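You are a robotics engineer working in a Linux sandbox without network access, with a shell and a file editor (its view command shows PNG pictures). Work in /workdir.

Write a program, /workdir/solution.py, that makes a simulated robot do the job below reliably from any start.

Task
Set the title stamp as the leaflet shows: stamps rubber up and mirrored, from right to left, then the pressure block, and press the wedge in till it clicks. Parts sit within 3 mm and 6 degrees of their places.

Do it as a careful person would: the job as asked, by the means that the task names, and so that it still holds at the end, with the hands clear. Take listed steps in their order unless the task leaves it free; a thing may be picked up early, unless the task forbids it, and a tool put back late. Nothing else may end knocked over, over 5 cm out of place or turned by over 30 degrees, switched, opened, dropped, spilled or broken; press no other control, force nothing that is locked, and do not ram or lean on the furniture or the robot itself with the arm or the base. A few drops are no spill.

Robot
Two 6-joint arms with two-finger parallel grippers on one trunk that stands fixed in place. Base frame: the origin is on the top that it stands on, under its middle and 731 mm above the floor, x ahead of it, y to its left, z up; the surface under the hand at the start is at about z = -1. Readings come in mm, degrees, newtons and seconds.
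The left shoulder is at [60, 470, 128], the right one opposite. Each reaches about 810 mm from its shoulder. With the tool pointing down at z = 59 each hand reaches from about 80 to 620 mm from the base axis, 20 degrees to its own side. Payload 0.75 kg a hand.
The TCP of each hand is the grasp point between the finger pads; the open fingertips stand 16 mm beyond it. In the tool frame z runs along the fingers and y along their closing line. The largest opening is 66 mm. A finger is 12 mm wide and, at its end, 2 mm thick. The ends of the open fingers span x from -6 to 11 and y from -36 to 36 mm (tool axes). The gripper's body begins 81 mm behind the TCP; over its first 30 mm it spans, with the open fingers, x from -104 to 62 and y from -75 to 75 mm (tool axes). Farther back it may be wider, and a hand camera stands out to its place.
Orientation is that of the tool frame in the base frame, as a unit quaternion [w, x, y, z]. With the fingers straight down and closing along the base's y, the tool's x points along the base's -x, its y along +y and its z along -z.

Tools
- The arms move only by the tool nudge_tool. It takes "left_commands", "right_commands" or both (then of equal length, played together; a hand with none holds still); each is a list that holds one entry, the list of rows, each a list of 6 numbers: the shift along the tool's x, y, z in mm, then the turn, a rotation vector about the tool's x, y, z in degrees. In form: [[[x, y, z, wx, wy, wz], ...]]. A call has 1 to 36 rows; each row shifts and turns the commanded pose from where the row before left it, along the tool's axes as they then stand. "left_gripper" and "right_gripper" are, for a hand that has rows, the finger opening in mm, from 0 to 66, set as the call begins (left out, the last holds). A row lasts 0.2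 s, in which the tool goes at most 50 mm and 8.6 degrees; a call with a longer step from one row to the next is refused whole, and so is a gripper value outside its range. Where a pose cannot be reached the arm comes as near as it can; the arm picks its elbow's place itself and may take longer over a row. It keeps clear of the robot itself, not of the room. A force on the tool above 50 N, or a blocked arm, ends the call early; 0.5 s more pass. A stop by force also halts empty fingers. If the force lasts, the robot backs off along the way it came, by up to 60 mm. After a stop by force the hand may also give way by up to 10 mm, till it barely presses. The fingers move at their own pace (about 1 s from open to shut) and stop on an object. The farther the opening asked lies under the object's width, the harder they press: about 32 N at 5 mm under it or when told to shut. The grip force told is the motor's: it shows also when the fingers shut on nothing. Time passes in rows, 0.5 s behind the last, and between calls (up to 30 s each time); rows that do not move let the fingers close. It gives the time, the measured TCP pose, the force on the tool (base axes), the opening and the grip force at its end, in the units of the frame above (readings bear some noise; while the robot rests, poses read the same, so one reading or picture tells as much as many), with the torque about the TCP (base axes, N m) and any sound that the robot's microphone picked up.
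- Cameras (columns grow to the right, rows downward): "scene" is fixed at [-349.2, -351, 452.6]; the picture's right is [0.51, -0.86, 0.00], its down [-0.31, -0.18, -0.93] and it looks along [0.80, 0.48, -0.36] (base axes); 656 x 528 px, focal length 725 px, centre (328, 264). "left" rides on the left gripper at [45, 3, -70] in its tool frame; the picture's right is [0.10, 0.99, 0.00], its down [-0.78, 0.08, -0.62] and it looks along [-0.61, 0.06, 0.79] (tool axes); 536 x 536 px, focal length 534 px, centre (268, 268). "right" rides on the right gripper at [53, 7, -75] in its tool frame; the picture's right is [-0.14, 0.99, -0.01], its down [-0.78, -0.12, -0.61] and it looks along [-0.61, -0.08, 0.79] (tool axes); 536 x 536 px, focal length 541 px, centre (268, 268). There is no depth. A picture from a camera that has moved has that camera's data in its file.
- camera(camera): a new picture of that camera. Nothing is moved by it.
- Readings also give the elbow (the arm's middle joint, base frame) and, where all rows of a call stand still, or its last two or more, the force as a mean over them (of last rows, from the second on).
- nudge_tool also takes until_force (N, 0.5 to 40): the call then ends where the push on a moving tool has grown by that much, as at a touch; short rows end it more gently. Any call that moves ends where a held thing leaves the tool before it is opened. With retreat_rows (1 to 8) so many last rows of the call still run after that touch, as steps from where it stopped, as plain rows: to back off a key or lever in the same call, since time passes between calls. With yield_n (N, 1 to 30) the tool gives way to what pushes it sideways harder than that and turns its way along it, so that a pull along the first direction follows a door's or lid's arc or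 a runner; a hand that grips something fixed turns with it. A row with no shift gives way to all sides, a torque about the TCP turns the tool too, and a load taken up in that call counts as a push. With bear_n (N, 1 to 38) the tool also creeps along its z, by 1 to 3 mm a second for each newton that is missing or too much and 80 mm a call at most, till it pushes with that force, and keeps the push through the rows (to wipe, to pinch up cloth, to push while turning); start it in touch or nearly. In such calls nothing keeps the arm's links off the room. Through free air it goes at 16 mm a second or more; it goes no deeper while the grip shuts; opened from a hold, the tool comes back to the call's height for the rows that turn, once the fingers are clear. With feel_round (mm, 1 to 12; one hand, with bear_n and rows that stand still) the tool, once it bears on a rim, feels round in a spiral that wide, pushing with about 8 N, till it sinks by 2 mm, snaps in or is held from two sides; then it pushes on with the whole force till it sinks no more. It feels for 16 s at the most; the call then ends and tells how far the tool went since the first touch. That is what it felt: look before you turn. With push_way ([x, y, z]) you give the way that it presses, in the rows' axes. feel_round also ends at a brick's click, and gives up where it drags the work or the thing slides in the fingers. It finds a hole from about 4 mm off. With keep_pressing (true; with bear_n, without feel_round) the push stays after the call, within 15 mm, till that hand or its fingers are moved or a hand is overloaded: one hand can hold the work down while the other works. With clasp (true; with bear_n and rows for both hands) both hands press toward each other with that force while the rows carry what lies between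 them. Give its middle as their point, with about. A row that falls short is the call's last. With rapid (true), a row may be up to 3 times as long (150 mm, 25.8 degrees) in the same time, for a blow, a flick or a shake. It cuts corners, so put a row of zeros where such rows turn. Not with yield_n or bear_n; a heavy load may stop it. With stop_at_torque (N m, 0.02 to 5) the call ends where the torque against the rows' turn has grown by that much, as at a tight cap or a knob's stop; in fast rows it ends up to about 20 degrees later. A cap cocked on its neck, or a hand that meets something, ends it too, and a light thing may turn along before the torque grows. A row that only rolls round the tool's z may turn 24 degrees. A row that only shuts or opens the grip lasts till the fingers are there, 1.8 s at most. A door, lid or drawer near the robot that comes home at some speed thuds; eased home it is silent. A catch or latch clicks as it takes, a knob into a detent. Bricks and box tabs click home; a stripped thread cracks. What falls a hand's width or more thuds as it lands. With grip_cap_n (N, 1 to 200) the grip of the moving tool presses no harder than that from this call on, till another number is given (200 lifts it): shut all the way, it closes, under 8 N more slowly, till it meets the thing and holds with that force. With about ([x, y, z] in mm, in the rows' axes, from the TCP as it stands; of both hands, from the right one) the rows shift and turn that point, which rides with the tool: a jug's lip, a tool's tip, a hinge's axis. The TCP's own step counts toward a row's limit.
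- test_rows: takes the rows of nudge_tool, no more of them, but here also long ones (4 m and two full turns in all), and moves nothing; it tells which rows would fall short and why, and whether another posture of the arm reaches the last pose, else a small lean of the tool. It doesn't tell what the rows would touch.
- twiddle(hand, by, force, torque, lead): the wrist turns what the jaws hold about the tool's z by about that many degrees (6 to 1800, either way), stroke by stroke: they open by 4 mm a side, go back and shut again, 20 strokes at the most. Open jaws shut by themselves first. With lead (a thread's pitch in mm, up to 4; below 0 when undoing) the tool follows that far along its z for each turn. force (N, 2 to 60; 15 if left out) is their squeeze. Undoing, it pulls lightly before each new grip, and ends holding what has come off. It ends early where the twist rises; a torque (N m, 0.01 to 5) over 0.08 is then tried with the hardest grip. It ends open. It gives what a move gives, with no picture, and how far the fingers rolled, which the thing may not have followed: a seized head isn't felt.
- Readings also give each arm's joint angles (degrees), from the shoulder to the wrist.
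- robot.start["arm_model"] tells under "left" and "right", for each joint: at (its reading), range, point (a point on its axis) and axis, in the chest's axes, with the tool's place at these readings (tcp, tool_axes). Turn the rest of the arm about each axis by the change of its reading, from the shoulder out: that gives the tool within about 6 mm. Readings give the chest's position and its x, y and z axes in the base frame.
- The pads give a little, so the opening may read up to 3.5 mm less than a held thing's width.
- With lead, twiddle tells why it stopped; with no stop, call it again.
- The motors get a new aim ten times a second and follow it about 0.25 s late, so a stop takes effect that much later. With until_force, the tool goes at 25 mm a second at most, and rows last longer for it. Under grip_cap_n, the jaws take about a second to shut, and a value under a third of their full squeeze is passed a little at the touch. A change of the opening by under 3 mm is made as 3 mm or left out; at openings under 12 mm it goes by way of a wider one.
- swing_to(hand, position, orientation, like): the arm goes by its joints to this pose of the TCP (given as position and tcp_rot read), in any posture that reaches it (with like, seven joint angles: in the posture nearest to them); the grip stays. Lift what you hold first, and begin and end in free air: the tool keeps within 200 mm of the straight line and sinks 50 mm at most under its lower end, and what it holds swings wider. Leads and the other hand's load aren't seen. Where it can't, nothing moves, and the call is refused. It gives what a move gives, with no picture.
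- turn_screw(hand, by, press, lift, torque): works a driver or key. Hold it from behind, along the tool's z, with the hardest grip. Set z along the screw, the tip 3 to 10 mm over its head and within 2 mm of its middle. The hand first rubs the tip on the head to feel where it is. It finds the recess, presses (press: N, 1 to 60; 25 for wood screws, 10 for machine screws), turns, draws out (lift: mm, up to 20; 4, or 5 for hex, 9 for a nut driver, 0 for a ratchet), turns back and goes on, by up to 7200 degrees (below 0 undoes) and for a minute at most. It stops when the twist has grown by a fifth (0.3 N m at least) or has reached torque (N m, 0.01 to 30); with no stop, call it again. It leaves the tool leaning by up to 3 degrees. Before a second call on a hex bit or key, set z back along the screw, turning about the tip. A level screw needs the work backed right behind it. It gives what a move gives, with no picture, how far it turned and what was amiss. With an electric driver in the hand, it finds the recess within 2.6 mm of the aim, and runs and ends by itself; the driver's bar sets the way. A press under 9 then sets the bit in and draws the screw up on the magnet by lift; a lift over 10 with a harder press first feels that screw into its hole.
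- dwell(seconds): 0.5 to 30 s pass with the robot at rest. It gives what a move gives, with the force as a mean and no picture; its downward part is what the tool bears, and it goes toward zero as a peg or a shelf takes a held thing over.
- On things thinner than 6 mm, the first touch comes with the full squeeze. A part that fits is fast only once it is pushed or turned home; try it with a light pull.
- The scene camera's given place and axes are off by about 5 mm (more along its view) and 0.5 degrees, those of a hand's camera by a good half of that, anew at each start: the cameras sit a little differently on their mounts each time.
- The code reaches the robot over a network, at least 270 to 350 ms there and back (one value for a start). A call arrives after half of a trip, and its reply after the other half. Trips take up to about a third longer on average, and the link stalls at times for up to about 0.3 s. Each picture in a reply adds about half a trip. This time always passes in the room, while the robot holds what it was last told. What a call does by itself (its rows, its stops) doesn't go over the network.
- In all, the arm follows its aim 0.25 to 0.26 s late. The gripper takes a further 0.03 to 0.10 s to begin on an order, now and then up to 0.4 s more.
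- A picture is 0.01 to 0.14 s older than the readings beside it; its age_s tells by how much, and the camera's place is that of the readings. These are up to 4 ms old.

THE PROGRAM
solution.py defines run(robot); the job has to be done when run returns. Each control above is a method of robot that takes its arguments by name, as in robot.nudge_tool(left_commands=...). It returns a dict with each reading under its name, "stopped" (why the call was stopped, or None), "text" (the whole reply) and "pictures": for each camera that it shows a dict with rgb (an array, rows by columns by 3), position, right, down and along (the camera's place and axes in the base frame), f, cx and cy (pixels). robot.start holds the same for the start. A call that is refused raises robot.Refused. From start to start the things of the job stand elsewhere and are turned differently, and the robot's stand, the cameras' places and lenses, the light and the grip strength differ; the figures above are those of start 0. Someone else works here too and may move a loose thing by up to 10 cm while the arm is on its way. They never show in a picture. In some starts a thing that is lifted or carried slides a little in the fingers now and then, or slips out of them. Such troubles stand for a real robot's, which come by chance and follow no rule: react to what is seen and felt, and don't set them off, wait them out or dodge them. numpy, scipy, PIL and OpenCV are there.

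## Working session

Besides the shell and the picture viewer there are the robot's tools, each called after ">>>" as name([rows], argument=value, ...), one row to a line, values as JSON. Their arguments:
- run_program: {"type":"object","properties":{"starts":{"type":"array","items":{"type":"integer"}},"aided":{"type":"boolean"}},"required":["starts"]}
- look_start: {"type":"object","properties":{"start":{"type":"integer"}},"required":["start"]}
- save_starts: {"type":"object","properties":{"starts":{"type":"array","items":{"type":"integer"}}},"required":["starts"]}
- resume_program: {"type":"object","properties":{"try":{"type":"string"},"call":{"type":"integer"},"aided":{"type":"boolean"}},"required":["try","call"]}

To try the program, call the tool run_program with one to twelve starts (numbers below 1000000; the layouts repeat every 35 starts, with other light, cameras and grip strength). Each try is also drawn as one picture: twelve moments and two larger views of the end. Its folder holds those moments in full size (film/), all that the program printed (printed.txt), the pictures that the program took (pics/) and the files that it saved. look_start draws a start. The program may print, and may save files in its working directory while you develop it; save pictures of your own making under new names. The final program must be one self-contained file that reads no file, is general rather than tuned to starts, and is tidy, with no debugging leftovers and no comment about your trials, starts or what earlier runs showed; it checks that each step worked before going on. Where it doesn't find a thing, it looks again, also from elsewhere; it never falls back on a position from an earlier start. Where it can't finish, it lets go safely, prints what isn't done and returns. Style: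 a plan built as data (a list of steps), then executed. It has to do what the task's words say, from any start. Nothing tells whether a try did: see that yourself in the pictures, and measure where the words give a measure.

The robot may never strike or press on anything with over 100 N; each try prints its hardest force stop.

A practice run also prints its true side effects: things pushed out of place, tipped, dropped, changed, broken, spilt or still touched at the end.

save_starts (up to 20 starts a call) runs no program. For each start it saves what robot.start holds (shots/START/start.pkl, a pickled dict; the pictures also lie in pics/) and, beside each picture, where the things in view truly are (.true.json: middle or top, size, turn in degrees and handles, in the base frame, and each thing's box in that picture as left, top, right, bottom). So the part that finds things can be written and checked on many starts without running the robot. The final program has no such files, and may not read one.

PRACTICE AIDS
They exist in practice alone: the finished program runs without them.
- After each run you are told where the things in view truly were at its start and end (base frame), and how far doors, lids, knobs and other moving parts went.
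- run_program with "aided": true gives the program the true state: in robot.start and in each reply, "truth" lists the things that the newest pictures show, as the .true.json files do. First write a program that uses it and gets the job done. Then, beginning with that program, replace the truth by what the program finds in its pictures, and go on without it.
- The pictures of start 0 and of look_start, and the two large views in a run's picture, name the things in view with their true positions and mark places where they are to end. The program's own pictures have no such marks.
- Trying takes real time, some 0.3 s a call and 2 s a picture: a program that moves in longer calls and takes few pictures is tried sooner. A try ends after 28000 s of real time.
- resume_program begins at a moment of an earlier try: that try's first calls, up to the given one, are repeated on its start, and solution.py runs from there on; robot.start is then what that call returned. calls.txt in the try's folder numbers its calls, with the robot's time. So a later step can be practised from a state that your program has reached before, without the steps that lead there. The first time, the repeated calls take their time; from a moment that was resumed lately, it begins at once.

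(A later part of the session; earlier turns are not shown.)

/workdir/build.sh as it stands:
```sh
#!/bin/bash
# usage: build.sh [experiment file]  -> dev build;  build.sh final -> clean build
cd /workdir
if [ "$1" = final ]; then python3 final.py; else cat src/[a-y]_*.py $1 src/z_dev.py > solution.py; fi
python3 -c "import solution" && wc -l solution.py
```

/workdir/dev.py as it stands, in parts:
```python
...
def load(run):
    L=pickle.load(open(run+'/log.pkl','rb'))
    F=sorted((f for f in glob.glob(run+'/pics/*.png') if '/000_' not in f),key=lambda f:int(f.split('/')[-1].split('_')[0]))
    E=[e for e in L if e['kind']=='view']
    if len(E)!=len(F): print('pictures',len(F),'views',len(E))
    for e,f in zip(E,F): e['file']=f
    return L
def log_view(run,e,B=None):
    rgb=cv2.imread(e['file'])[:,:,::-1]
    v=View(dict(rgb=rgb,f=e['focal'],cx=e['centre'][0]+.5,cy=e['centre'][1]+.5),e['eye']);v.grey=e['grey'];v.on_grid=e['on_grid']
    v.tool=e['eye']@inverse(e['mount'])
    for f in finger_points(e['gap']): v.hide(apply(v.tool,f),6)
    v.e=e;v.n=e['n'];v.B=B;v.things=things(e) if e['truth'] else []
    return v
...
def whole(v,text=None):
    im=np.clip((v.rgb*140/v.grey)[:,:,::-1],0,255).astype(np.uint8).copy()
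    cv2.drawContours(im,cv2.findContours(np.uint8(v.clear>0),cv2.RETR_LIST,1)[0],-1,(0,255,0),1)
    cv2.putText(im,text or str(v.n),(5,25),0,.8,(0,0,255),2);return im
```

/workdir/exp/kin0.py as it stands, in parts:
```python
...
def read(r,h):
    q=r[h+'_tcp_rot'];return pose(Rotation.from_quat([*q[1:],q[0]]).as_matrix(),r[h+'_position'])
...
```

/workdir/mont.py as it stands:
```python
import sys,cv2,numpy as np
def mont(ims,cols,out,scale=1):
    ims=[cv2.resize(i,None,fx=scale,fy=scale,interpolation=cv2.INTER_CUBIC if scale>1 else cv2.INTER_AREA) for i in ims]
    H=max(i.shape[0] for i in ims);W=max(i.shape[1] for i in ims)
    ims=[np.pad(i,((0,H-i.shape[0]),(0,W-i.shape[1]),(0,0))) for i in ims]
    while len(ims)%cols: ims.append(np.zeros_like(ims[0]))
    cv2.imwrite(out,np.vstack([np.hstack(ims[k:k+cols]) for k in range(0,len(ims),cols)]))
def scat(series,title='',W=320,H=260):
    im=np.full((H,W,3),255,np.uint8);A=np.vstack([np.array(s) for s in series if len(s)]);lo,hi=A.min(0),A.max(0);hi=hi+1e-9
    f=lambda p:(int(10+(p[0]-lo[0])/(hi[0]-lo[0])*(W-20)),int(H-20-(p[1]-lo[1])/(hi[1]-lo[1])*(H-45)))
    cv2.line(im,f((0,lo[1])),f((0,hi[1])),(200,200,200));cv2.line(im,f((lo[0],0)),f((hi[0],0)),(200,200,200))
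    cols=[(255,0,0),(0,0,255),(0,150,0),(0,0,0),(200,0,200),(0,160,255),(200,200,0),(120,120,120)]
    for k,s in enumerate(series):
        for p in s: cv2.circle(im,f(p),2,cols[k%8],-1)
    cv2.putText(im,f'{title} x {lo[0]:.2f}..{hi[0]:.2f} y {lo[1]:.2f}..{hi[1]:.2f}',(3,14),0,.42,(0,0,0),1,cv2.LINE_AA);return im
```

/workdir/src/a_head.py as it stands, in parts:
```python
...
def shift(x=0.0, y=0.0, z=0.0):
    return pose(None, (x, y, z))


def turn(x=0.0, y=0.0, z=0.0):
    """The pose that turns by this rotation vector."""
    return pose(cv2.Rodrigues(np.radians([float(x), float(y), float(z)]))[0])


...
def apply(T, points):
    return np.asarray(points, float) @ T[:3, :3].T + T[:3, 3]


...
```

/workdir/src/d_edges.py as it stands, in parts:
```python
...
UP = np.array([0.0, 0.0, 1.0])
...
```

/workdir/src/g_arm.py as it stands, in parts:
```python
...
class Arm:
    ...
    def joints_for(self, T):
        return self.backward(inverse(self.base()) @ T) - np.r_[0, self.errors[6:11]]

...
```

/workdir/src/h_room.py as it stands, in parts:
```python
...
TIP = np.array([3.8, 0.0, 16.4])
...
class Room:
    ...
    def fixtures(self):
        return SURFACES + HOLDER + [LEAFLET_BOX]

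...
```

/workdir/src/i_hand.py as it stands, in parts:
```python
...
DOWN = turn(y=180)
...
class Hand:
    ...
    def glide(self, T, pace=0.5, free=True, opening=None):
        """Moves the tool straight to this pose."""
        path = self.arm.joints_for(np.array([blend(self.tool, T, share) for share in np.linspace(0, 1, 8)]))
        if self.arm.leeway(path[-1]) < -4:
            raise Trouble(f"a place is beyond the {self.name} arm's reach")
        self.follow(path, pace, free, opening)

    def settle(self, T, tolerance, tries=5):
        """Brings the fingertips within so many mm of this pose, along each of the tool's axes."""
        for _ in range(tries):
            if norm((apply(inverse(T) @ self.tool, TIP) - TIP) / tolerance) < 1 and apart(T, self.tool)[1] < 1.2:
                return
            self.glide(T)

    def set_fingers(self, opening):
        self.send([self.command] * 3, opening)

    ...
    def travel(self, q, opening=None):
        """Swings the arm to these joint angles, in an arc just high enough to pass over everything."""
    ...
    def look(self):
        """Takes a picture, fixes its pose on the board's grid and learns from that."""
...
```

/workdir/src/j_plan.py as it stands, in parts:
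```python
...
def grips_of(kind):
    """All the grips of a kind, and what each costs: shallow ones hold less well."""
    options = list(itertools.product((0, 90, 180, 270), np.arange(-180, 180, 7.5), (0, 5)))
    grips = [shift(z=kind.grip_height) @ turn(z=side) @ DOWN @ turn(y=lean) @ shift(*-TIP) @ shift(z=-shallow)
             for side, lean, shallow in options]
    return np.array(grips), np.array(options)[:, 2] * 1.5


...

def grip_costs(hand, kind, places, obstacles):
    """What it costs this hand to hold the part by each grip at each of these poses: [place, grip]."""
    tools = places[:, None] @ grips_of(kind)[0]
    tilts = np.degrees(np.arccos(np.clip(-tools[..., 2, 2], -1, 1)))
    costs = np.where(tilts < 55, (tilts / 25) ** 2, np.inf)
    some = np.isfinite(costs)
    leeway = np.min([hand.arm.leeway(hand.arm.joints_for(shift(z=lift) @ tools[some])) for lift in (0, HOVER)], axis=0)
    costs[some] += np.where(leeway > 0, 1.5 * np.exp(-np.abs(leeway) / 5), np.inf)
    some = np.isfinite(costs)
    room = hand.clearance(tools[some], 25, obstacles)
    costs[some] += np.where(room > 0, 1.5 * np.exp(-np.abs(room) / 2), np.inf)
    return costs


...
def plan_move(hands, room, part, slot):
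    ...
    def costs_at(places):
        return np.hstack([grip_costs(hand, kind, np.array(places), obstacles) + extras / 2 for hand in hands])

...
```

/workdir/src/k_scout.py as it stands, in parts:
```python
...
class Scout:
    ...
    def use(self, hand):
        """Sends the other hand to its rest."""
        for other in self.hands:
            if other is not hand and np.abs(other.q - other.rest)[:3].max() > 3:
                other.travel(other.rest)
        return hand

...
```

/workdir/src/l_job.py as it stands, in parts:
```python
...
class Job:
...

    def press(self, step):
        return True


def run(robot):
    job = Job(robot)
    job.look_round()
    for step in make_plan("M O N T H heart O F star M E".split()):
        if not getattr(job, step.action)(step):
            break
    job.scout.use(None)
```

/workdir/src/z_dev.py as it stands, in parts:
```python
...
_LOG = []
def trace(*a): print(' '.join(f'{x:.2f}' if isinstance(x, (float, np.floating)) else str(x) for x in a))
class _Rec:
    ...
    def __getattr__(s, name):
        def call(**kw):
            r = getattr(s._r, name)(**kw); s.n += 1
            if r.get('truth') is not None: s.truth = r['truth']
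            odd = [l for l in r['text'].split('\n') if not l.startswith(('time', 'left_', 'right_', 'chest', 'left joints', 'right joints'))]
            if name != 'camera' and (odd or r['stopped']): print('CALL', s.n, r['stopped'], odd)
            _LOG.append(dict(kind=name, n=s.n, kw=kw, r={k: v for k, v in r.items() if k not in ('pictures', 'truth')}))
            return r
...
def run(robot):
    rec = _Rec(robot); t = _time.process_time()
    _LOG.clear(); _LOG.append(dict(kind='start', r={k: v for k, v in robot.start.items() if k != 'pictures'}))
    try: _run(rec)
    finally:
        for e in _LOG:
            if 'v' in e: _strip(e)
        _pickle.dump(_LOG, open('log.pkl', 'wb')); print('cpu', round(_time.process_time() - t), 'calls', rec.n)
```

```bash
cd /workdir; python3 - <<'E'
s=open('/workdir/src/l_job.py').read()
s=s.replace('''    def press(self, step):
        return True
''','''    def press(self, step):
        wedge = self.room.row[-1]
        head = apply(wedge.pose, wedge.kind.half * UP)
        tools = np.array([shift(*head) @ turn(z=heading) @ DOWN @ turn(y=lean) @ shift(*-TIP)
                          for heading in range(0, 360, 15) for lean in range(-30, 31, 5)])
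        costs = [reach_costs(hand, tools, self.room.fixtures()) for hand in self.hands]
        which, best = np.unravel_index(np.argmin(costs), np.shape(costs))
        hand, tool = self.scout.use(self.hands[which]), tools[best]
        hand.travel(hand.arm.joints_for(shift(z=25) @ tool), 0)
        hand.settle(shift(z=5) @ tool, (1, 1, 2))
        for depth in range(0, 30, 2):
            hand.glide(shift(z=-depth) @ tool, 0.2, free=False)
            trace("  press", depth, apply(hand.tool, TIP) - head, hand.reply[hand.name + "_contact_force"])
            if hand.reply[hand.name + "_contact_force"][2] > 30: break
        hand.glide(shift(z=30) @ tool)
        hand.set_fingers(60)
        hand.look()
        return True
''')
open('/workdir/src/l_job.py','w').write(s)
s=open('/workdir/src/j_plan.py').read()
s=s.replace('''def grip_costs(hand, kind, places, obstacles):
    """What it costs this hand to hold the part by each grip at each of these poses: [place, grip]."""
    tools = places[:, None] @ grips_of(kind)[0]
''','''def reach_costs(hand, tools, obstacles):
    """What it costs this hand to bring its tool down to each of these poses."""
''').replace("grip_costs(hand, kind, np.array(places), obstacles)","reach_costs(hand, np.array(places)[:, None] @ grips, obstacles)")
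open('/workdir/src/j_plan.py','w').write(s)
s=open('/workdir/src/z_dev.py').read()
s=s.replace("def trace(*a): print(' '.join(f'{x:.2f}' if isinstance(x, (float, np.floating)) else str(x) for x in a))","""_TXT = []
_print = print
def trace(*a): _TXT.append(' '.join(f'{x:.2f}' if isinstance(x, (float, np.floating)) else str(x) for x in a))
def print(*a): trace('!!', *a); _print(*a)""")
s=s.replace("print('CALL'","trace('CALL'").replace("'calls', rec.n)","'calls', rec.n); open('trace.txt', 'w').write('\\n'.join(_TXT) + '\\n')")
open('/workdir/src/z_dev.py','w').write(s)
E
./build.sh
```

```text
1448 solution.py
```

>>> run_program(starts=[0,1,2], aided=true)

```text
start 0: the program ran to its end; ended at 783 s after 372 calls; force stops 0; side effects: none; picture: runs/011_start0/film.png
truly, at the start (base frame, mm): letter stamp middle [420.0, 356.0, 31.0], turned 118.0 degrees; letter stamp middle [175.0, -96.0, 31.0], turned 151.0 degrees; letter stamp middle [294.0, 241.0, 31.0], turned 87.0 degrees; letter stamp middle [297.0, -225.0, 31.0], turned -123.0 degrees; letter stamp middle [405.0, 402.0, 31.0], turned 80.0 degrees; heart stamp middle [178.0, -40.0, 31.0], turned 139.0 degrees; letter stamp middle [404.0, 293.0, 31.0], turned -143.0 degrees; letter stamp middle [224.0, -201.0, 31.0], turned 174.0 degrees; star stamp middle [471.0, 193.0, 31.0], turned 143.0 degrees; letter stamp middle [344.0, -23.0, 31.0], turned 170.0 degrees; letter stamp middle [319.0, 379.0, 31.0], turned -178.0 degrees; pressure block middle [439.0, 159.0, 30.0], turned -28.0 degrees; locking wedge middle [383.0, 25.0, 22.0], turned 51.0 degrees; spare peg middle [327.0, -124.0, 31.0], turned -113.0 degrees; stamp holder middle [323.0, 120.0, 28.0], turned -100.0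 degrees; setting board middle [353.0, 115.0, 12.0], turned -100.0 degrees
truly, at the end (base frame, mm): letter stamp middle [334.0, 179.0, 41.0], turned -100.0 degrees; letter stamp middle [308.0, 37.0, 41.0], turned 80.0 degrees; letter stamp middle [312.0, 55.0, 41.0], turned 80.0 degrees; letter stamp middle [315.0, 73.0, 41.0], turned -100.0 degrees; letter stamp middle [318.0, 90.0, 41.0], turned 80.0 degrees; heart stamp middle [322.0, 108.0, 41.0], turned -100.0 degrees; letter stamp middle [324.0, 126.0, 41.0], turned -100.0 degrees; letter stamp middle [328.0, 143.0, 41.0], turned -100.0 degrees; star stamp middle [331.0, 161.0, 41.0], turned -100.0 degrees; letter stamp middle [305.0, 19.0, 41.0], turned -100.0 degrees; letter stamp middle [337.0, 197.0, 41.0], turned -100.0 degrees; pressure block middle [340.0, 212.0, 40.0], turned -100.0 degrees; locking wedge middle [342.0, 225.0, 44.0], turned 80.0 degrees; pink baby t-shirt middle [262.0, -423.0, 21.0], its own corners (two of the hem, then the upper outer ends) [[304.0, -458.0, 0.0], [240.0, -477.0, 0.0], [210.0, -443.0, 0.0], [351.0, -370.0, 0.0]], the middle of its top edge [232.0, -425.0, 29.0], 28% lying open; spare peg middle [350.0, 420.0, 31.0], turned -108.0 degrees; spare peg middle [327.0, -124.0, 31.0], turned -113.0 degrees
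cpu 40 calls 372

start 1: the program ran to its end; ended at 798 s after 386 calls; force stops 0; side effects: none; picture: runs/011_start1/film.png
truly, at the start (base frame, mm): letter stamp middle [435.0, 331.0, 23.0], turned -143.0 degrees; letter stamp middle [189.0, -192.0, 23.0], turned 52.0 degrees; letter stamp middle [306.0, 233.0, 23.0], turned -53.0 degrees; letter stamp middle [322.0, -263.0, 23.0], turned -98.0 degrees; letter stamp middle [377.0, 410.0, 23.0], turned 18.0 degrees; heart stamp middle [170.0, -91.0, 23.0], turned -28.0 degrees; letter stamp middle [411.0, 237.0, 23.0], turned 49.0 degrees; letter stamp middle [198.0, -225.0, 23.0], turned -66.0 degrees; star stamp middle [451.0, 70.0, 23.0], turned 130.0 degrees; letter stamp middle [298.0, -91.0, 23.0], turned 174.0 degrees; letter stamp middle [316.0, 292.0, 23.0], turned 166.0 degrees; pressure block middle [456.0, 24.0, 22.0], turned 130.0 degrees; locking wedge middle [413.0, -14.0, 14.0], turned 178.0 degrees; spare peg middle [315.0, -189.0, 23.0], turned -110.0 degrees; spare peg middle [315.0, 355.0, 23.0], turned -105.0 degrees; stamp holder middle [301.0, 55.0, 20.0], turned -97.0 degrees
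truly, at the end (base frame, mm): letter stamp middle [309.0, 113.0, 33.0], turned -98.0 degrees; letter stamp middle [290.0, -30.0, 33.0], turned 82.0 degrees; letter stamp middle [293.0, -12.0, 33.0], turned 82.0 degrees; letter stamp middle [295.0, 6.0, 33.0], turned -98.0 degrees; letter stamp middle [298.0, 24.0, 33.0], turned -98.0 degrees; heart stamp middle [300.0, 41.0, 33.0], turned -98.0 degrees; letter stamp middle [302.0, 59.0, 33.0], turned 82.0 degrees; letter stamp middle [304.0, 77.0, 33.0], turned -98.0 degrees; star stamp middle [307.0, 95.0, 33.0], turned -98.0 degrees; letter stamp middle [288.0, -48.0, 33.0], turned -98.0 degrees; letter stamp middle [312.0, 131.0, 33.0], turned -98.0 degrees; pressure block middle [314.0, 147.0, 32.0], turned 83.0 degrees; locking wedge middle [327.0, 219.0, 14.0], turned 93.0 degrees; spare peg middle [315.0, 355.0, 23.0], turned -105.0 degrees; pink baby t-shirt middle [263.0, -491.0, 13.0], its own corners (two of the hem, then the upper outer ends) [[306.0, -524.0, -8.0], [243.0, -546.0, -8.0], [212.0, -513.0, -8.0], [349.0, -434.0, -8.0]], the middle of its top edge [233.0, -494.0, 21.0], 28% lying open; spare peg middle [315.0, -189.0, 23.0], turned -110.0 degrees
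cpu 38 calls 386

start 2: the program ran to its end; ended at 709 s after 343 calls; force stops 0; side effects: none; picture: runs/011_start2/film.png
truly, at the start (base frame, mm): letter stamp middle [376.0, 305.0, 25.0], turned 68.0 degrees; letter stamp middle [266.0, -160.0, 25.0], turned 90.0 degrees; letter stamp middle [241.0, 237.0, 25.0], turned -138.0 degrees; letter stamp middle [337.0, -274.0, 25.0], turned 163.0 degrees; letter stamp middle [313.0, 404.0, 25.0], turned 88.0 degrees; heart stamp middle [206.0, -101.0, 25.0], turned -157.0 degrees; letter stamp middle [368.0, 213.0, 25.0], turned 24.0 degrees; letter stamp middle [218.0, -253.0, 25.0], turned 171.0 degrees; star stamp middle [455.0, 171.0, 25.0], turned 124.0 degrees; letter stamp middle [352.0, -66.0, 25.0], turned -135.0 degrees; letter stamp middle [227.0, 308.0, 25.0], turned 170.0 degrees; pressure block middle [454.0, 62.0, 23.0], turned 85.0 degrees; locking wedge middle [394.0, -17.0, 15.0], turned -98.0 degrees; spare peg middle [329.0, -166.0, 25.0], turned -104.0 degrees; stamp holder middle [289.0, 75.0, 21.0], turned -91.0 degrees; spare peg middle [270.0, 375.0, 25.0], turned -99.0 degrees
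truly, at the end (base frame, mm): letter stamp middle [291.0, 133.0, 35.0], turned -91.0 degrees; letter stamp middle [288.0, -11.0, 35.0], turned 89.0 degrees; letter stamp middle [288.0, 7.0, 35.0], turned -91.0 degrees; letter stamp middle [289.0, 25.0, 35.0], turned -91.0 degrees; letter stamp middle [289.0, 43.0, 35.0], turned 89.0 degrees; heart stamp middle [289.0, 61.0, 35.0], turned -91.0 degrees; letter stamp middle [290.0, 79.0, 35.0], turned 89.0 degrees; letter stamp middle [290.0, 97.0, 35.0], turned -91.0 degrees; star stamp middle [291.0, 115.0, 35.0], turned -91.0 degrees; letter stamp middle [287.0, -29.0, 35.0], turned -91.0 degrees; letter stamp middle [291.0, 151.0, 35.0], turned -91.0 degrees; pressure block middle [292.0, 167.0, 33.0], turned -91.0 degrees; locking wedge middle [292.0, 180.0, 37.0], turned 89.0 degrees; spare peg middle [270.0, 375.0, 25.0], turned -99.0 degrees; pink baby t-shirt middle [310.0, -472.0, 15.0], its own corners (two of the hem, then the upper outer ends) [[357.0, -500.0, -6.0], [296.0, -529.0, -6.0], [262.0, -500.0, -7.0], [390.0, -406.0, -7.0]], the middle of its top edge [281.0, -479.0, 22.0], 28% lying open; spare peg middle [329.0, -166.0, 25.0], turned -104.0 degrees
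cpu 39 calls 343
```

```bash
cd /workdir; grep "CALL\|!!\|press" runs/011*/trace.txt | cut -c10-300
```

```text
start0/trace.txt:  press 0 [0.53 0.73 0.33] [0.3, -0.2, 3.0]
start0/trace.txt:  press 2 [ 1.11  1.05 -0.88] [0.4, -1.1, 4.0]
start0/trace.txt:  press 4 [ 2.1   1.22 -1.03] [0.3, -1.2, 9.0]
start0/trace.txt:  press 6 [ 3.29  1.34 -1.27] [-0.9, -1.5, 10.0]
start0/trace.txt:  press 8 [ 4.32  1.69 -1.69] [-2.0, -1.0, 13.1]
start0/trace.txt:  press 10 [ 5.45  2.06 -1.83] [-1.1, -0.3, 16.5]
start0/trace.txt:  press 12 [ 5.84  2.09 -2.16] [-1.0, -2.1, 16.3]
start0/trace.txt:  press 14 [ 6.75  1.84 -2.48] [-4.3, 0.7, 19.2]
start0/trace.txt:  press 16 [ 7.09  1.82 -2.69] [-3.9, 1.9, 23.5]
start0/trace.txt:  press 18 [ 7.84  1.98 -3.22] [-4.0, 0.7, 24.5]
start0/trace.txt:  press 20 [ 8.21  1.9  -3.33] [-6.8, 3.2, 23.5]
start0/trace.txt:  press 22 [ 9.52  1.62 -3.85] [-5.5, 0.5, 25.6]
start0/trace.txt:  press 24 [10.5   1.55 -4.86] [-5.8, 0.4, 31.3]
start0/trace.txt:!! cpu 40 calls 372
start1/trace.txt:  press 0 [-1.17 -0.79 -1.76] [1.0, -0.8, 2.5]
start1/trace.txt:  press 2 [-0.59 -0.67 -3.16] [-3.4, 4.8, 0.4]
start1/trace.txt:  press 4 [-1.17 -0.79 -6.36] [1.4, -1.1, 3.2]
start1/trace.txt:  press 6 [-0.05 -0.27 -6.23] [-3.3, 5.6, 2.1]
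start1/trace.txt:  press 8 [ 0.5   0.08 -6.36] [-0.3, 0.6, 12.8]
start1/trace.txt:  press 10 [ 0.58  0.72 -6.55] [-1.7, 1.6, 13.7]
start1/trace.txt:  press 12 [ 0.68  0.74 -6.55] [-2.5, 1.9, 14.9]
start1/trace.txt:  press 14 [ 0.82  0.88 -6.66] [-3.6, 2.8, 19.5]
start1/trace.txt:  press 16 [ 1.05  0.92 -6.66] [-3.2, 3.6, 22.4]
start1/trace.txt:  press 18 [ 1.29  0.97 -6.75] [-5.3, 5.4, 26.7]
start1/trace.txt:  press 20 [ 1.76  0.81 -6.88] [-6.3, 7.5, 29.7]
start1/trace.txt:  press 22 [ 2.15  0.79 -6.87] [-8.0, 8.1, 27.8]
start1/trace.txt:  press 24 [ 2.25  0.8  -6.97] [-6.9, 7.9, 32.9]
start1/trace.txt:!! cpu 38 calls 386
start2/trace.txt:  press 0 [-0.05  0.07  0.15] [0.8, -0.5, 2.0]
start2/trace.txt:  press 2 [ 0.28 -0.19 -1.03] [-0.3, 0.4, 4.3]
start2/trace.txt:  press 4 [ 0.78  0.84 -1.16] [0.0, 0.2, 10.0]
start2/trace.txt:CALL 335 None ['heard: snap']
start2/trace.txt:  press 6 [ 0.23  0.29 -2.19] [-1.9, 1.0, 15.8]
start2/trace.txt:  press 8 [ 0.24  0.37 -2.12] [-3.5, 3.9, 15.9]
start2/trace.txt:  press 10 [ 0.27  0.38 -2.17] [-3.7, 5.0, 18.9]
start2/trace.txt:  press 12 [ 0.38  0.39 -2.27] [-3.9, 7.4, 25.3]
start2/trace.txt:  press 14 [ 0.42  0.47 -2.3 ] [-5.7, 7.7, 30.6]
start2/trace.txt:!! cpu 39 calls 343
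```

```bash
cd /workdir; for s in 0 1 2; do grep -A30 "^block" runs/011_start$s/trace.txt | grep -v press | tail -n +9| cut -c1-200; done; python3 -c "
from dev import *
ims=[]
for s in (0,1,2):
    r=f'runs/011_start{s}';L=load(r);E=[e for e in L if e['kind']=='view']
    ims+=[whole(log_view(r,e)) for e in E[-4:]]
    print([e['r']['left_joint angles'] for e in L if e['kind']=='nudge_tool'][-18:-3:7])
mont(ims,4,'view/a.png',.65)"
```

```text
  in [-0.11  0.33  1.03 -0.17  0.06  0.1 ] [-1.0, 1.4, 5.4]
  slid [-0.17  0.72  1.27 -0.01  0.23  0.18] [-3.7, 5.2, 5.8]
  sits 305 [-0.19  0.81  1.63 -0.18 -1.15  0.  ] 0.93
inspected wedge [83.48 74.69  5.  ] [ 0.87 -0.49  0.  ] 0.67
wedge [83.48 74.69  5.  ] left [-30.  75.   5.] [-0. -0. -1.] [ 0.  0. -1.] [-1.  0. -0.]
  hover [ 0.15  0.01  0.    0.    0.   -0.13] 0.94 True
  down [-0.18 -0.66 -1.22 -0.01  0.21  0.11]
  settled [ 0.3  -0.58  0.77 -0.11  0.15 -0.24]
  gap 16.80 32.00
  in hand 323 [ 0.01 -0.28 -0.99 -0.06  0.09  0.36] 0.95 16.80 True
  in hand 325 [ 0.16 -0.01 -0.53  0.17  1.61 -0.02] 0.94 16.80 True
  put [-0.69 -0.5   0.81  0.04  0.08  0.01]
inspected wedge [-30.77  74.79   5.  ] [-1.  0.  0.] 0.69
wedge [-30.77  74.79   5.  ] left [-105.5    0.    26. ] [ 0.61 -0.   -0.79] [ 0.79  0.   -0.61] [-0.61  0.   -0.79]
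  hover [ 0.52  0.01  0.   -0.   -0.    0.27] 0.66 True
  down [-0.65  0.14  0.65  0.08  0.04  0.01]
  settled [-0.65  0.14  0.65  0.08  0.04  0.01]
  gap 16.80 31.70
  in hand 342 [-0.41 -0.17 -0.76 -0.38 -1.22  0.1 ] 0.94 16.80 True
  in hand 344 [ 0.16  0.01 -0.39  0.17 -0.94  0.04] 0.93 16.80 True
  rim [-0.39  0.51 16.25  0.07  0.12 -0.02]
  in [ 0.12  0.61  1.63  0.03 -0.13  0.44] [0.1, 0.5, 2.3]
  sits 352 [ 4.07 -0.62  1.61  0.3   4.6   0.12] 0.97
  in [-0.14  0.86  1.52  0.13 -0.09  0.09] [0.5, -1.0, 3.1]
  slid [-0.15  0.4   0.51  0.07 -0.03  0.09] [-3.3, 3.6, 1.3]
  sits 310 [-1.57  0.24  1.28 -0.13  0.44  0.02] 0.84
inspected wedge [ 53.44 119.56   5.  ] [-0.09  1.    0.  ] 0.60
wedge [ 53.44 119.56   5.  ] right [150.  75.   5.] [-0.01  0.13 -0.99] [-0.07 -0.11 -0.99] [-0.5  -0.86  0.13]
  hover [ 0.05  0.08  0.    0.    0.   -0.11] 0.79 True
  down [-1.05 -0.65  2.45  0.22  0.1   0.41]
  settled [-0.59 -1.1   0.14  0.01 -0.13  0.05]
  gap 16.90 29.30
  in hand 328 [ 0.1  -0.06 -0.13  0.02  1.13 -0.11] 0.93 16.90 True
  in hand 330 [-0.01 -0.01  0.04 -0.04 -0.91 -0.11] 0.91 16.90 True
  put [ 0.61 -0.72  0.54  0.02 -0.02 -0.06]
inspected wedge [150.6   74.79   5.  ] [-0.5  -0.87  0.  ] 0.61
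wedge [150.6   74.79   5.  ] left [-105.5    0.    26. ] [ 0.3   0.53 -0.79] [ 0.79  0.   -0.61] [-0.61  0.   -0.79]
  hover [ 0.12  0.24  0.    0.   -0.    0.07] 0.91 True
  down [-0.22 -0.56 -0.58 -0.03 -0.03 -0.12]
  settled [-0.22 -0.56 -0.58 -0.03 -0.03 -0.12]
  gap 16.90 28.80
  in hand 349 [-0.33  0.28 -0.5  -0.31 -1.05  0.45] 0.96 16.90 True
  in hand 351 [-0.37 -0.03  0.66 -0.2   5.51  0.05] 0.94 16.90 True
  rim [ 0.54  4.54 24.16  0.33 -1.01  0.69]
  in [ 1.87  6.5  22.99  0.74 -2.21  1.45] [-8.3, 12.1, 42.7]
  sits 363 [-1.37 -0.29 -0.09 -0.26  1.42  0.98] 0.79
  in [-0.53 -0.84  1.08 -0.19  0.1  -0.06] [0.7, -0.8, 5.7]
  slid [-0.14  0.05  1.04 -0.01 -0.07  0.11] [-4.1, 5.1, 3.0]
  sits 300 [-0.28  0.31  1.38 -0.27  0.31 -0.08] 0.89
inspected wedge [ 88.92 106.94   5.  ] [-0.99  0.12  0.  ] 0.62
wedge [ 88.92 106.94   5.  ] left [-105.5    0.    26. ] [ 0.6  -0.07 -0.79] [ 0.79  0.   -0.61] [-0.61  0.   -0.79]
  hover [ 0.62 -0.06  0.   -0.    0.    0.04] 0.72 True
  down [ 0.55 -0.63  1.33 -0.13  0.1  -0.02]
  settled [ 0.04 -0.35  0.35 -0.01  0.16 -0.16]
  gap 16.90 29.80
  in hand 316 [-0.26 -0.27 -0.66 -0.1  -1.35 -0.63] 0.96 16.90 True
  in hand 318 [0.05 0.05 0.75 0.44 4.21 0.39] 0.87 16.90 True
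  rim [-0.15  0.4  16.91  0.01 -0.08  0.08]
  in [ 0.02  0.29  1.22  0.12 -0.02  0.15] [1.1, 0.0, 2.1]
  sits 327 [-1.62  0.31  1.59  0.45 -0.63 -0.04] 0.86
CALL 335 None ['heard: snap']
[[41.6, 9.6, 0.0, 106.4, 1.6, 63.4, -15.0], [41.9, 10.0, 0.0, 107.5, 2.0, 60.6, -14.6], [42.5, 9.8, 0.0, 108.5, 2.2, 58.3, -14.6]]
[[48.8, 14.7, 0.0, 101.2, 4.2, 65.0, -23.1], [48.9, 15.4, 0.0, 102.3, 4.1, 62.4, -22.9], [49.0, 15.0, 0.0, 103.1, 4.1, 61.0, -22.9]]
[[24.8, 6.3, 0.0, 140.2, 92.7, 47.8, -138.4], [50.3, 9.1, 0.0, 109.1, 3.7, 60.9, -8.9], [50.2, 8.9, 0.0, 110.0, 4.0, 59.4, -9.2]]
```

View /workdir/view/a.png

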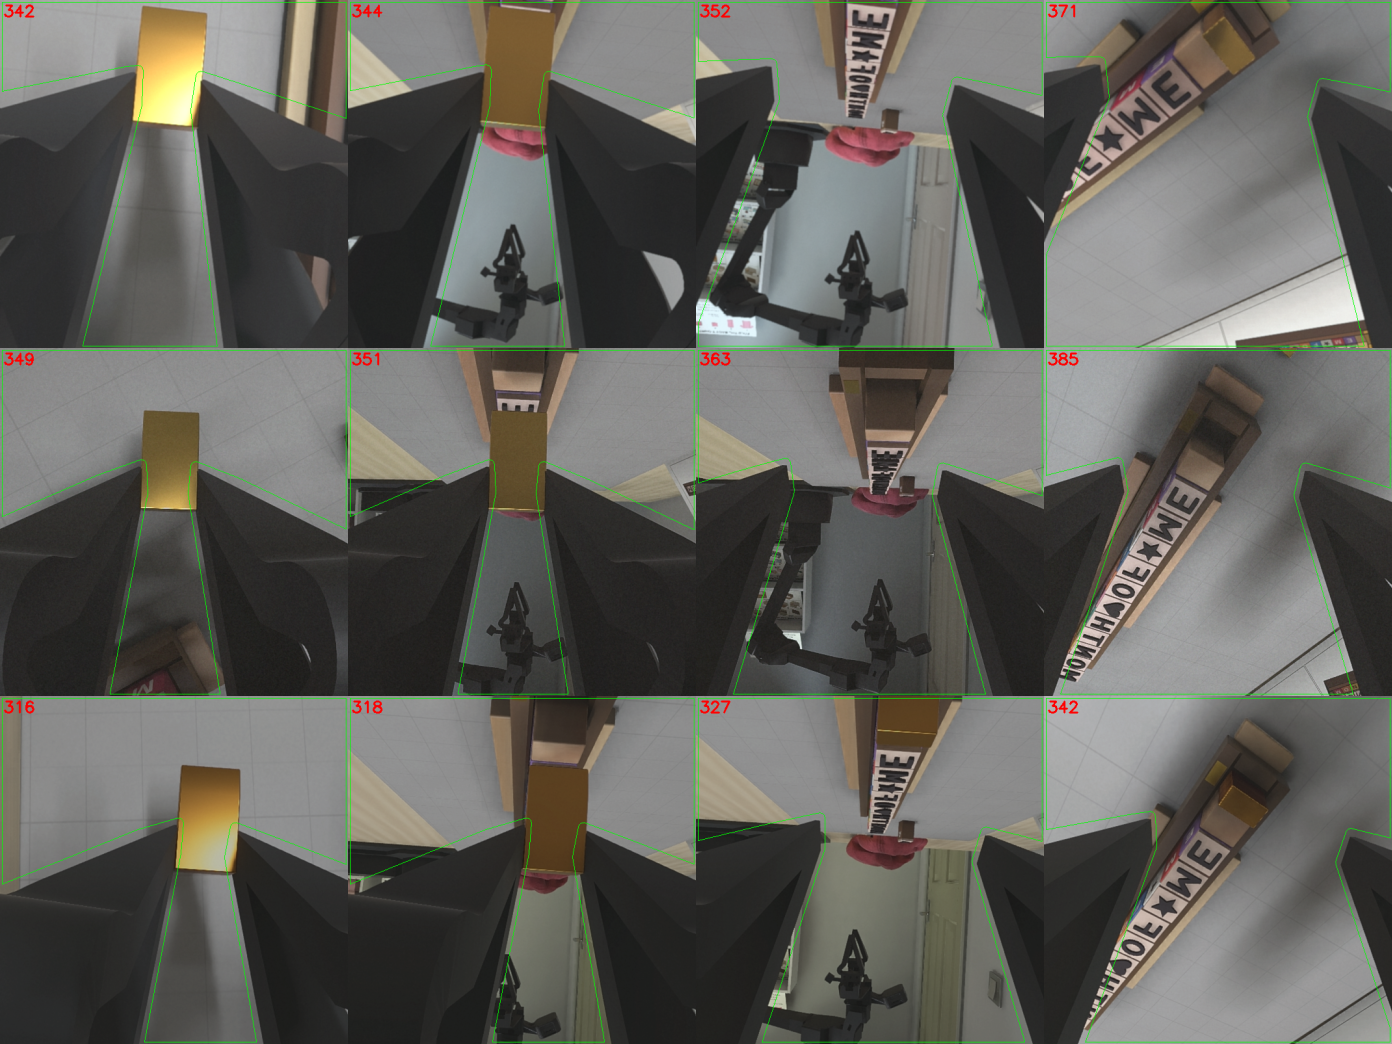

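```bash
cd /workdir; python3 -c "
from dev import *
L=load('runs/011_start1')
for e in L:
    if e['kind']=='nudge_tool' and 349<e['n']<363: r=e['r'];print(e['n'],r['time'],len(e['kw']['left_commands'][0]),r['left_joint angles'],r['left_position'],r['left_contact_force'],r['left_ft_torque'])
"; ls runs/011_start1/film
```

```text
350 728.4 24 [25.7, 6.1, 0.0, 125.9, 73.6, 53.4, -123.1] [328.7, 170.0, 106.3] [0.8, -0.1, 1.7] [-0.02, 0.09, -0.17]
352 731.1 6 [23.5, 9.0, 0.0, 128.2, 81.0, 56.5, -133.2] [329.8, 173.8, 96.3] [0.0, -1.2, 0.9] [0.13, -0.07, 0.09]
353 732.9 5 [23.3, 9.3, 0.0, 128.2, 81.0, 56.6, -133.4] [330.0, 174.4, 94.5] [0.2, -1.2, 0.6] [0.08, -0.03, 0.16]
354 734.7 5 [23.2, 11.0, 0.0, 128.4, 83.9, 56.3, -136.3] [334.4, 172.1, 87.7] [-0.5, 1.6, 12.4] [-0.1, 0.24, -0.18]
355 736.6 5 [23.2, 11.0, 0.0, 128.4, 83.9, 56.3, -136.6] [334.4, 172.4, 87.5] [-1.2, 1.7, 15.4] [-0.05, 0.12, 0.07]
356 738.4 5 [23.2, 11.0, 0.0, 128.4, 83.8, 56.2, -136.6] [334.5, 172.5, 87.4] [0.1, 1.4, 17.6] [-0.22, 0.21, -0.05]
357 740.2 5 [23.0, 11.0, 0.0, 128.4, 83.6, 56.3, -136.6] [334.8, 173.5, 87.2] [-1.4, 0.2, 20.6] [-0.16, 0.15, 0.15]
358 742.0 5 [22.9, 11.0, 0.0, 128.5, 83.5, 56.3, -136.6] [335.0, 174.4, 86.9] [-1.1, 4.8, 24.3] [-0.22, 0.21, 0.06]
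359 744.5 8 [22.8, 11.6, 0.0, 129.0, 86.0, 56.4, -138.9] [337.0, 173.6, 85.4] [-8.3, 12.1, 42.7] [-0.08, 0.43, -0.2]
360 746.1 3 [23.5, 14.7, 0.0, 129.9, 84.8, 54.7, -141.9] [327.7, 176.4, 56.5] [-0.2, 0.2, 8.4] [-0.18, -0.08, -0.01]
361 748.3 7 [23.7, 8.9, 0.0, 128.9, 77.6, 55.4, -132.7] [322.2, 179.3, 85.5] [0.4, 0.1, -3.5] [0.08, -0.04, 0.15]
362 750.2 3 [23.7, 8.9, 0.0, 128.9, 77.9, 55.6, -133.0] [322.0, 178.7, 86.4] [0.4, -0.4, -3.0] [0.14, -0.1, 0.06]
00_0s.png
01_29s.png
02_69s.png
03_95s.png
04_135s.png
05_190s.png
06_237s.png
07_334s.png
08_419s.png
09_519s.png
10_728s.png
11_798s.png
```

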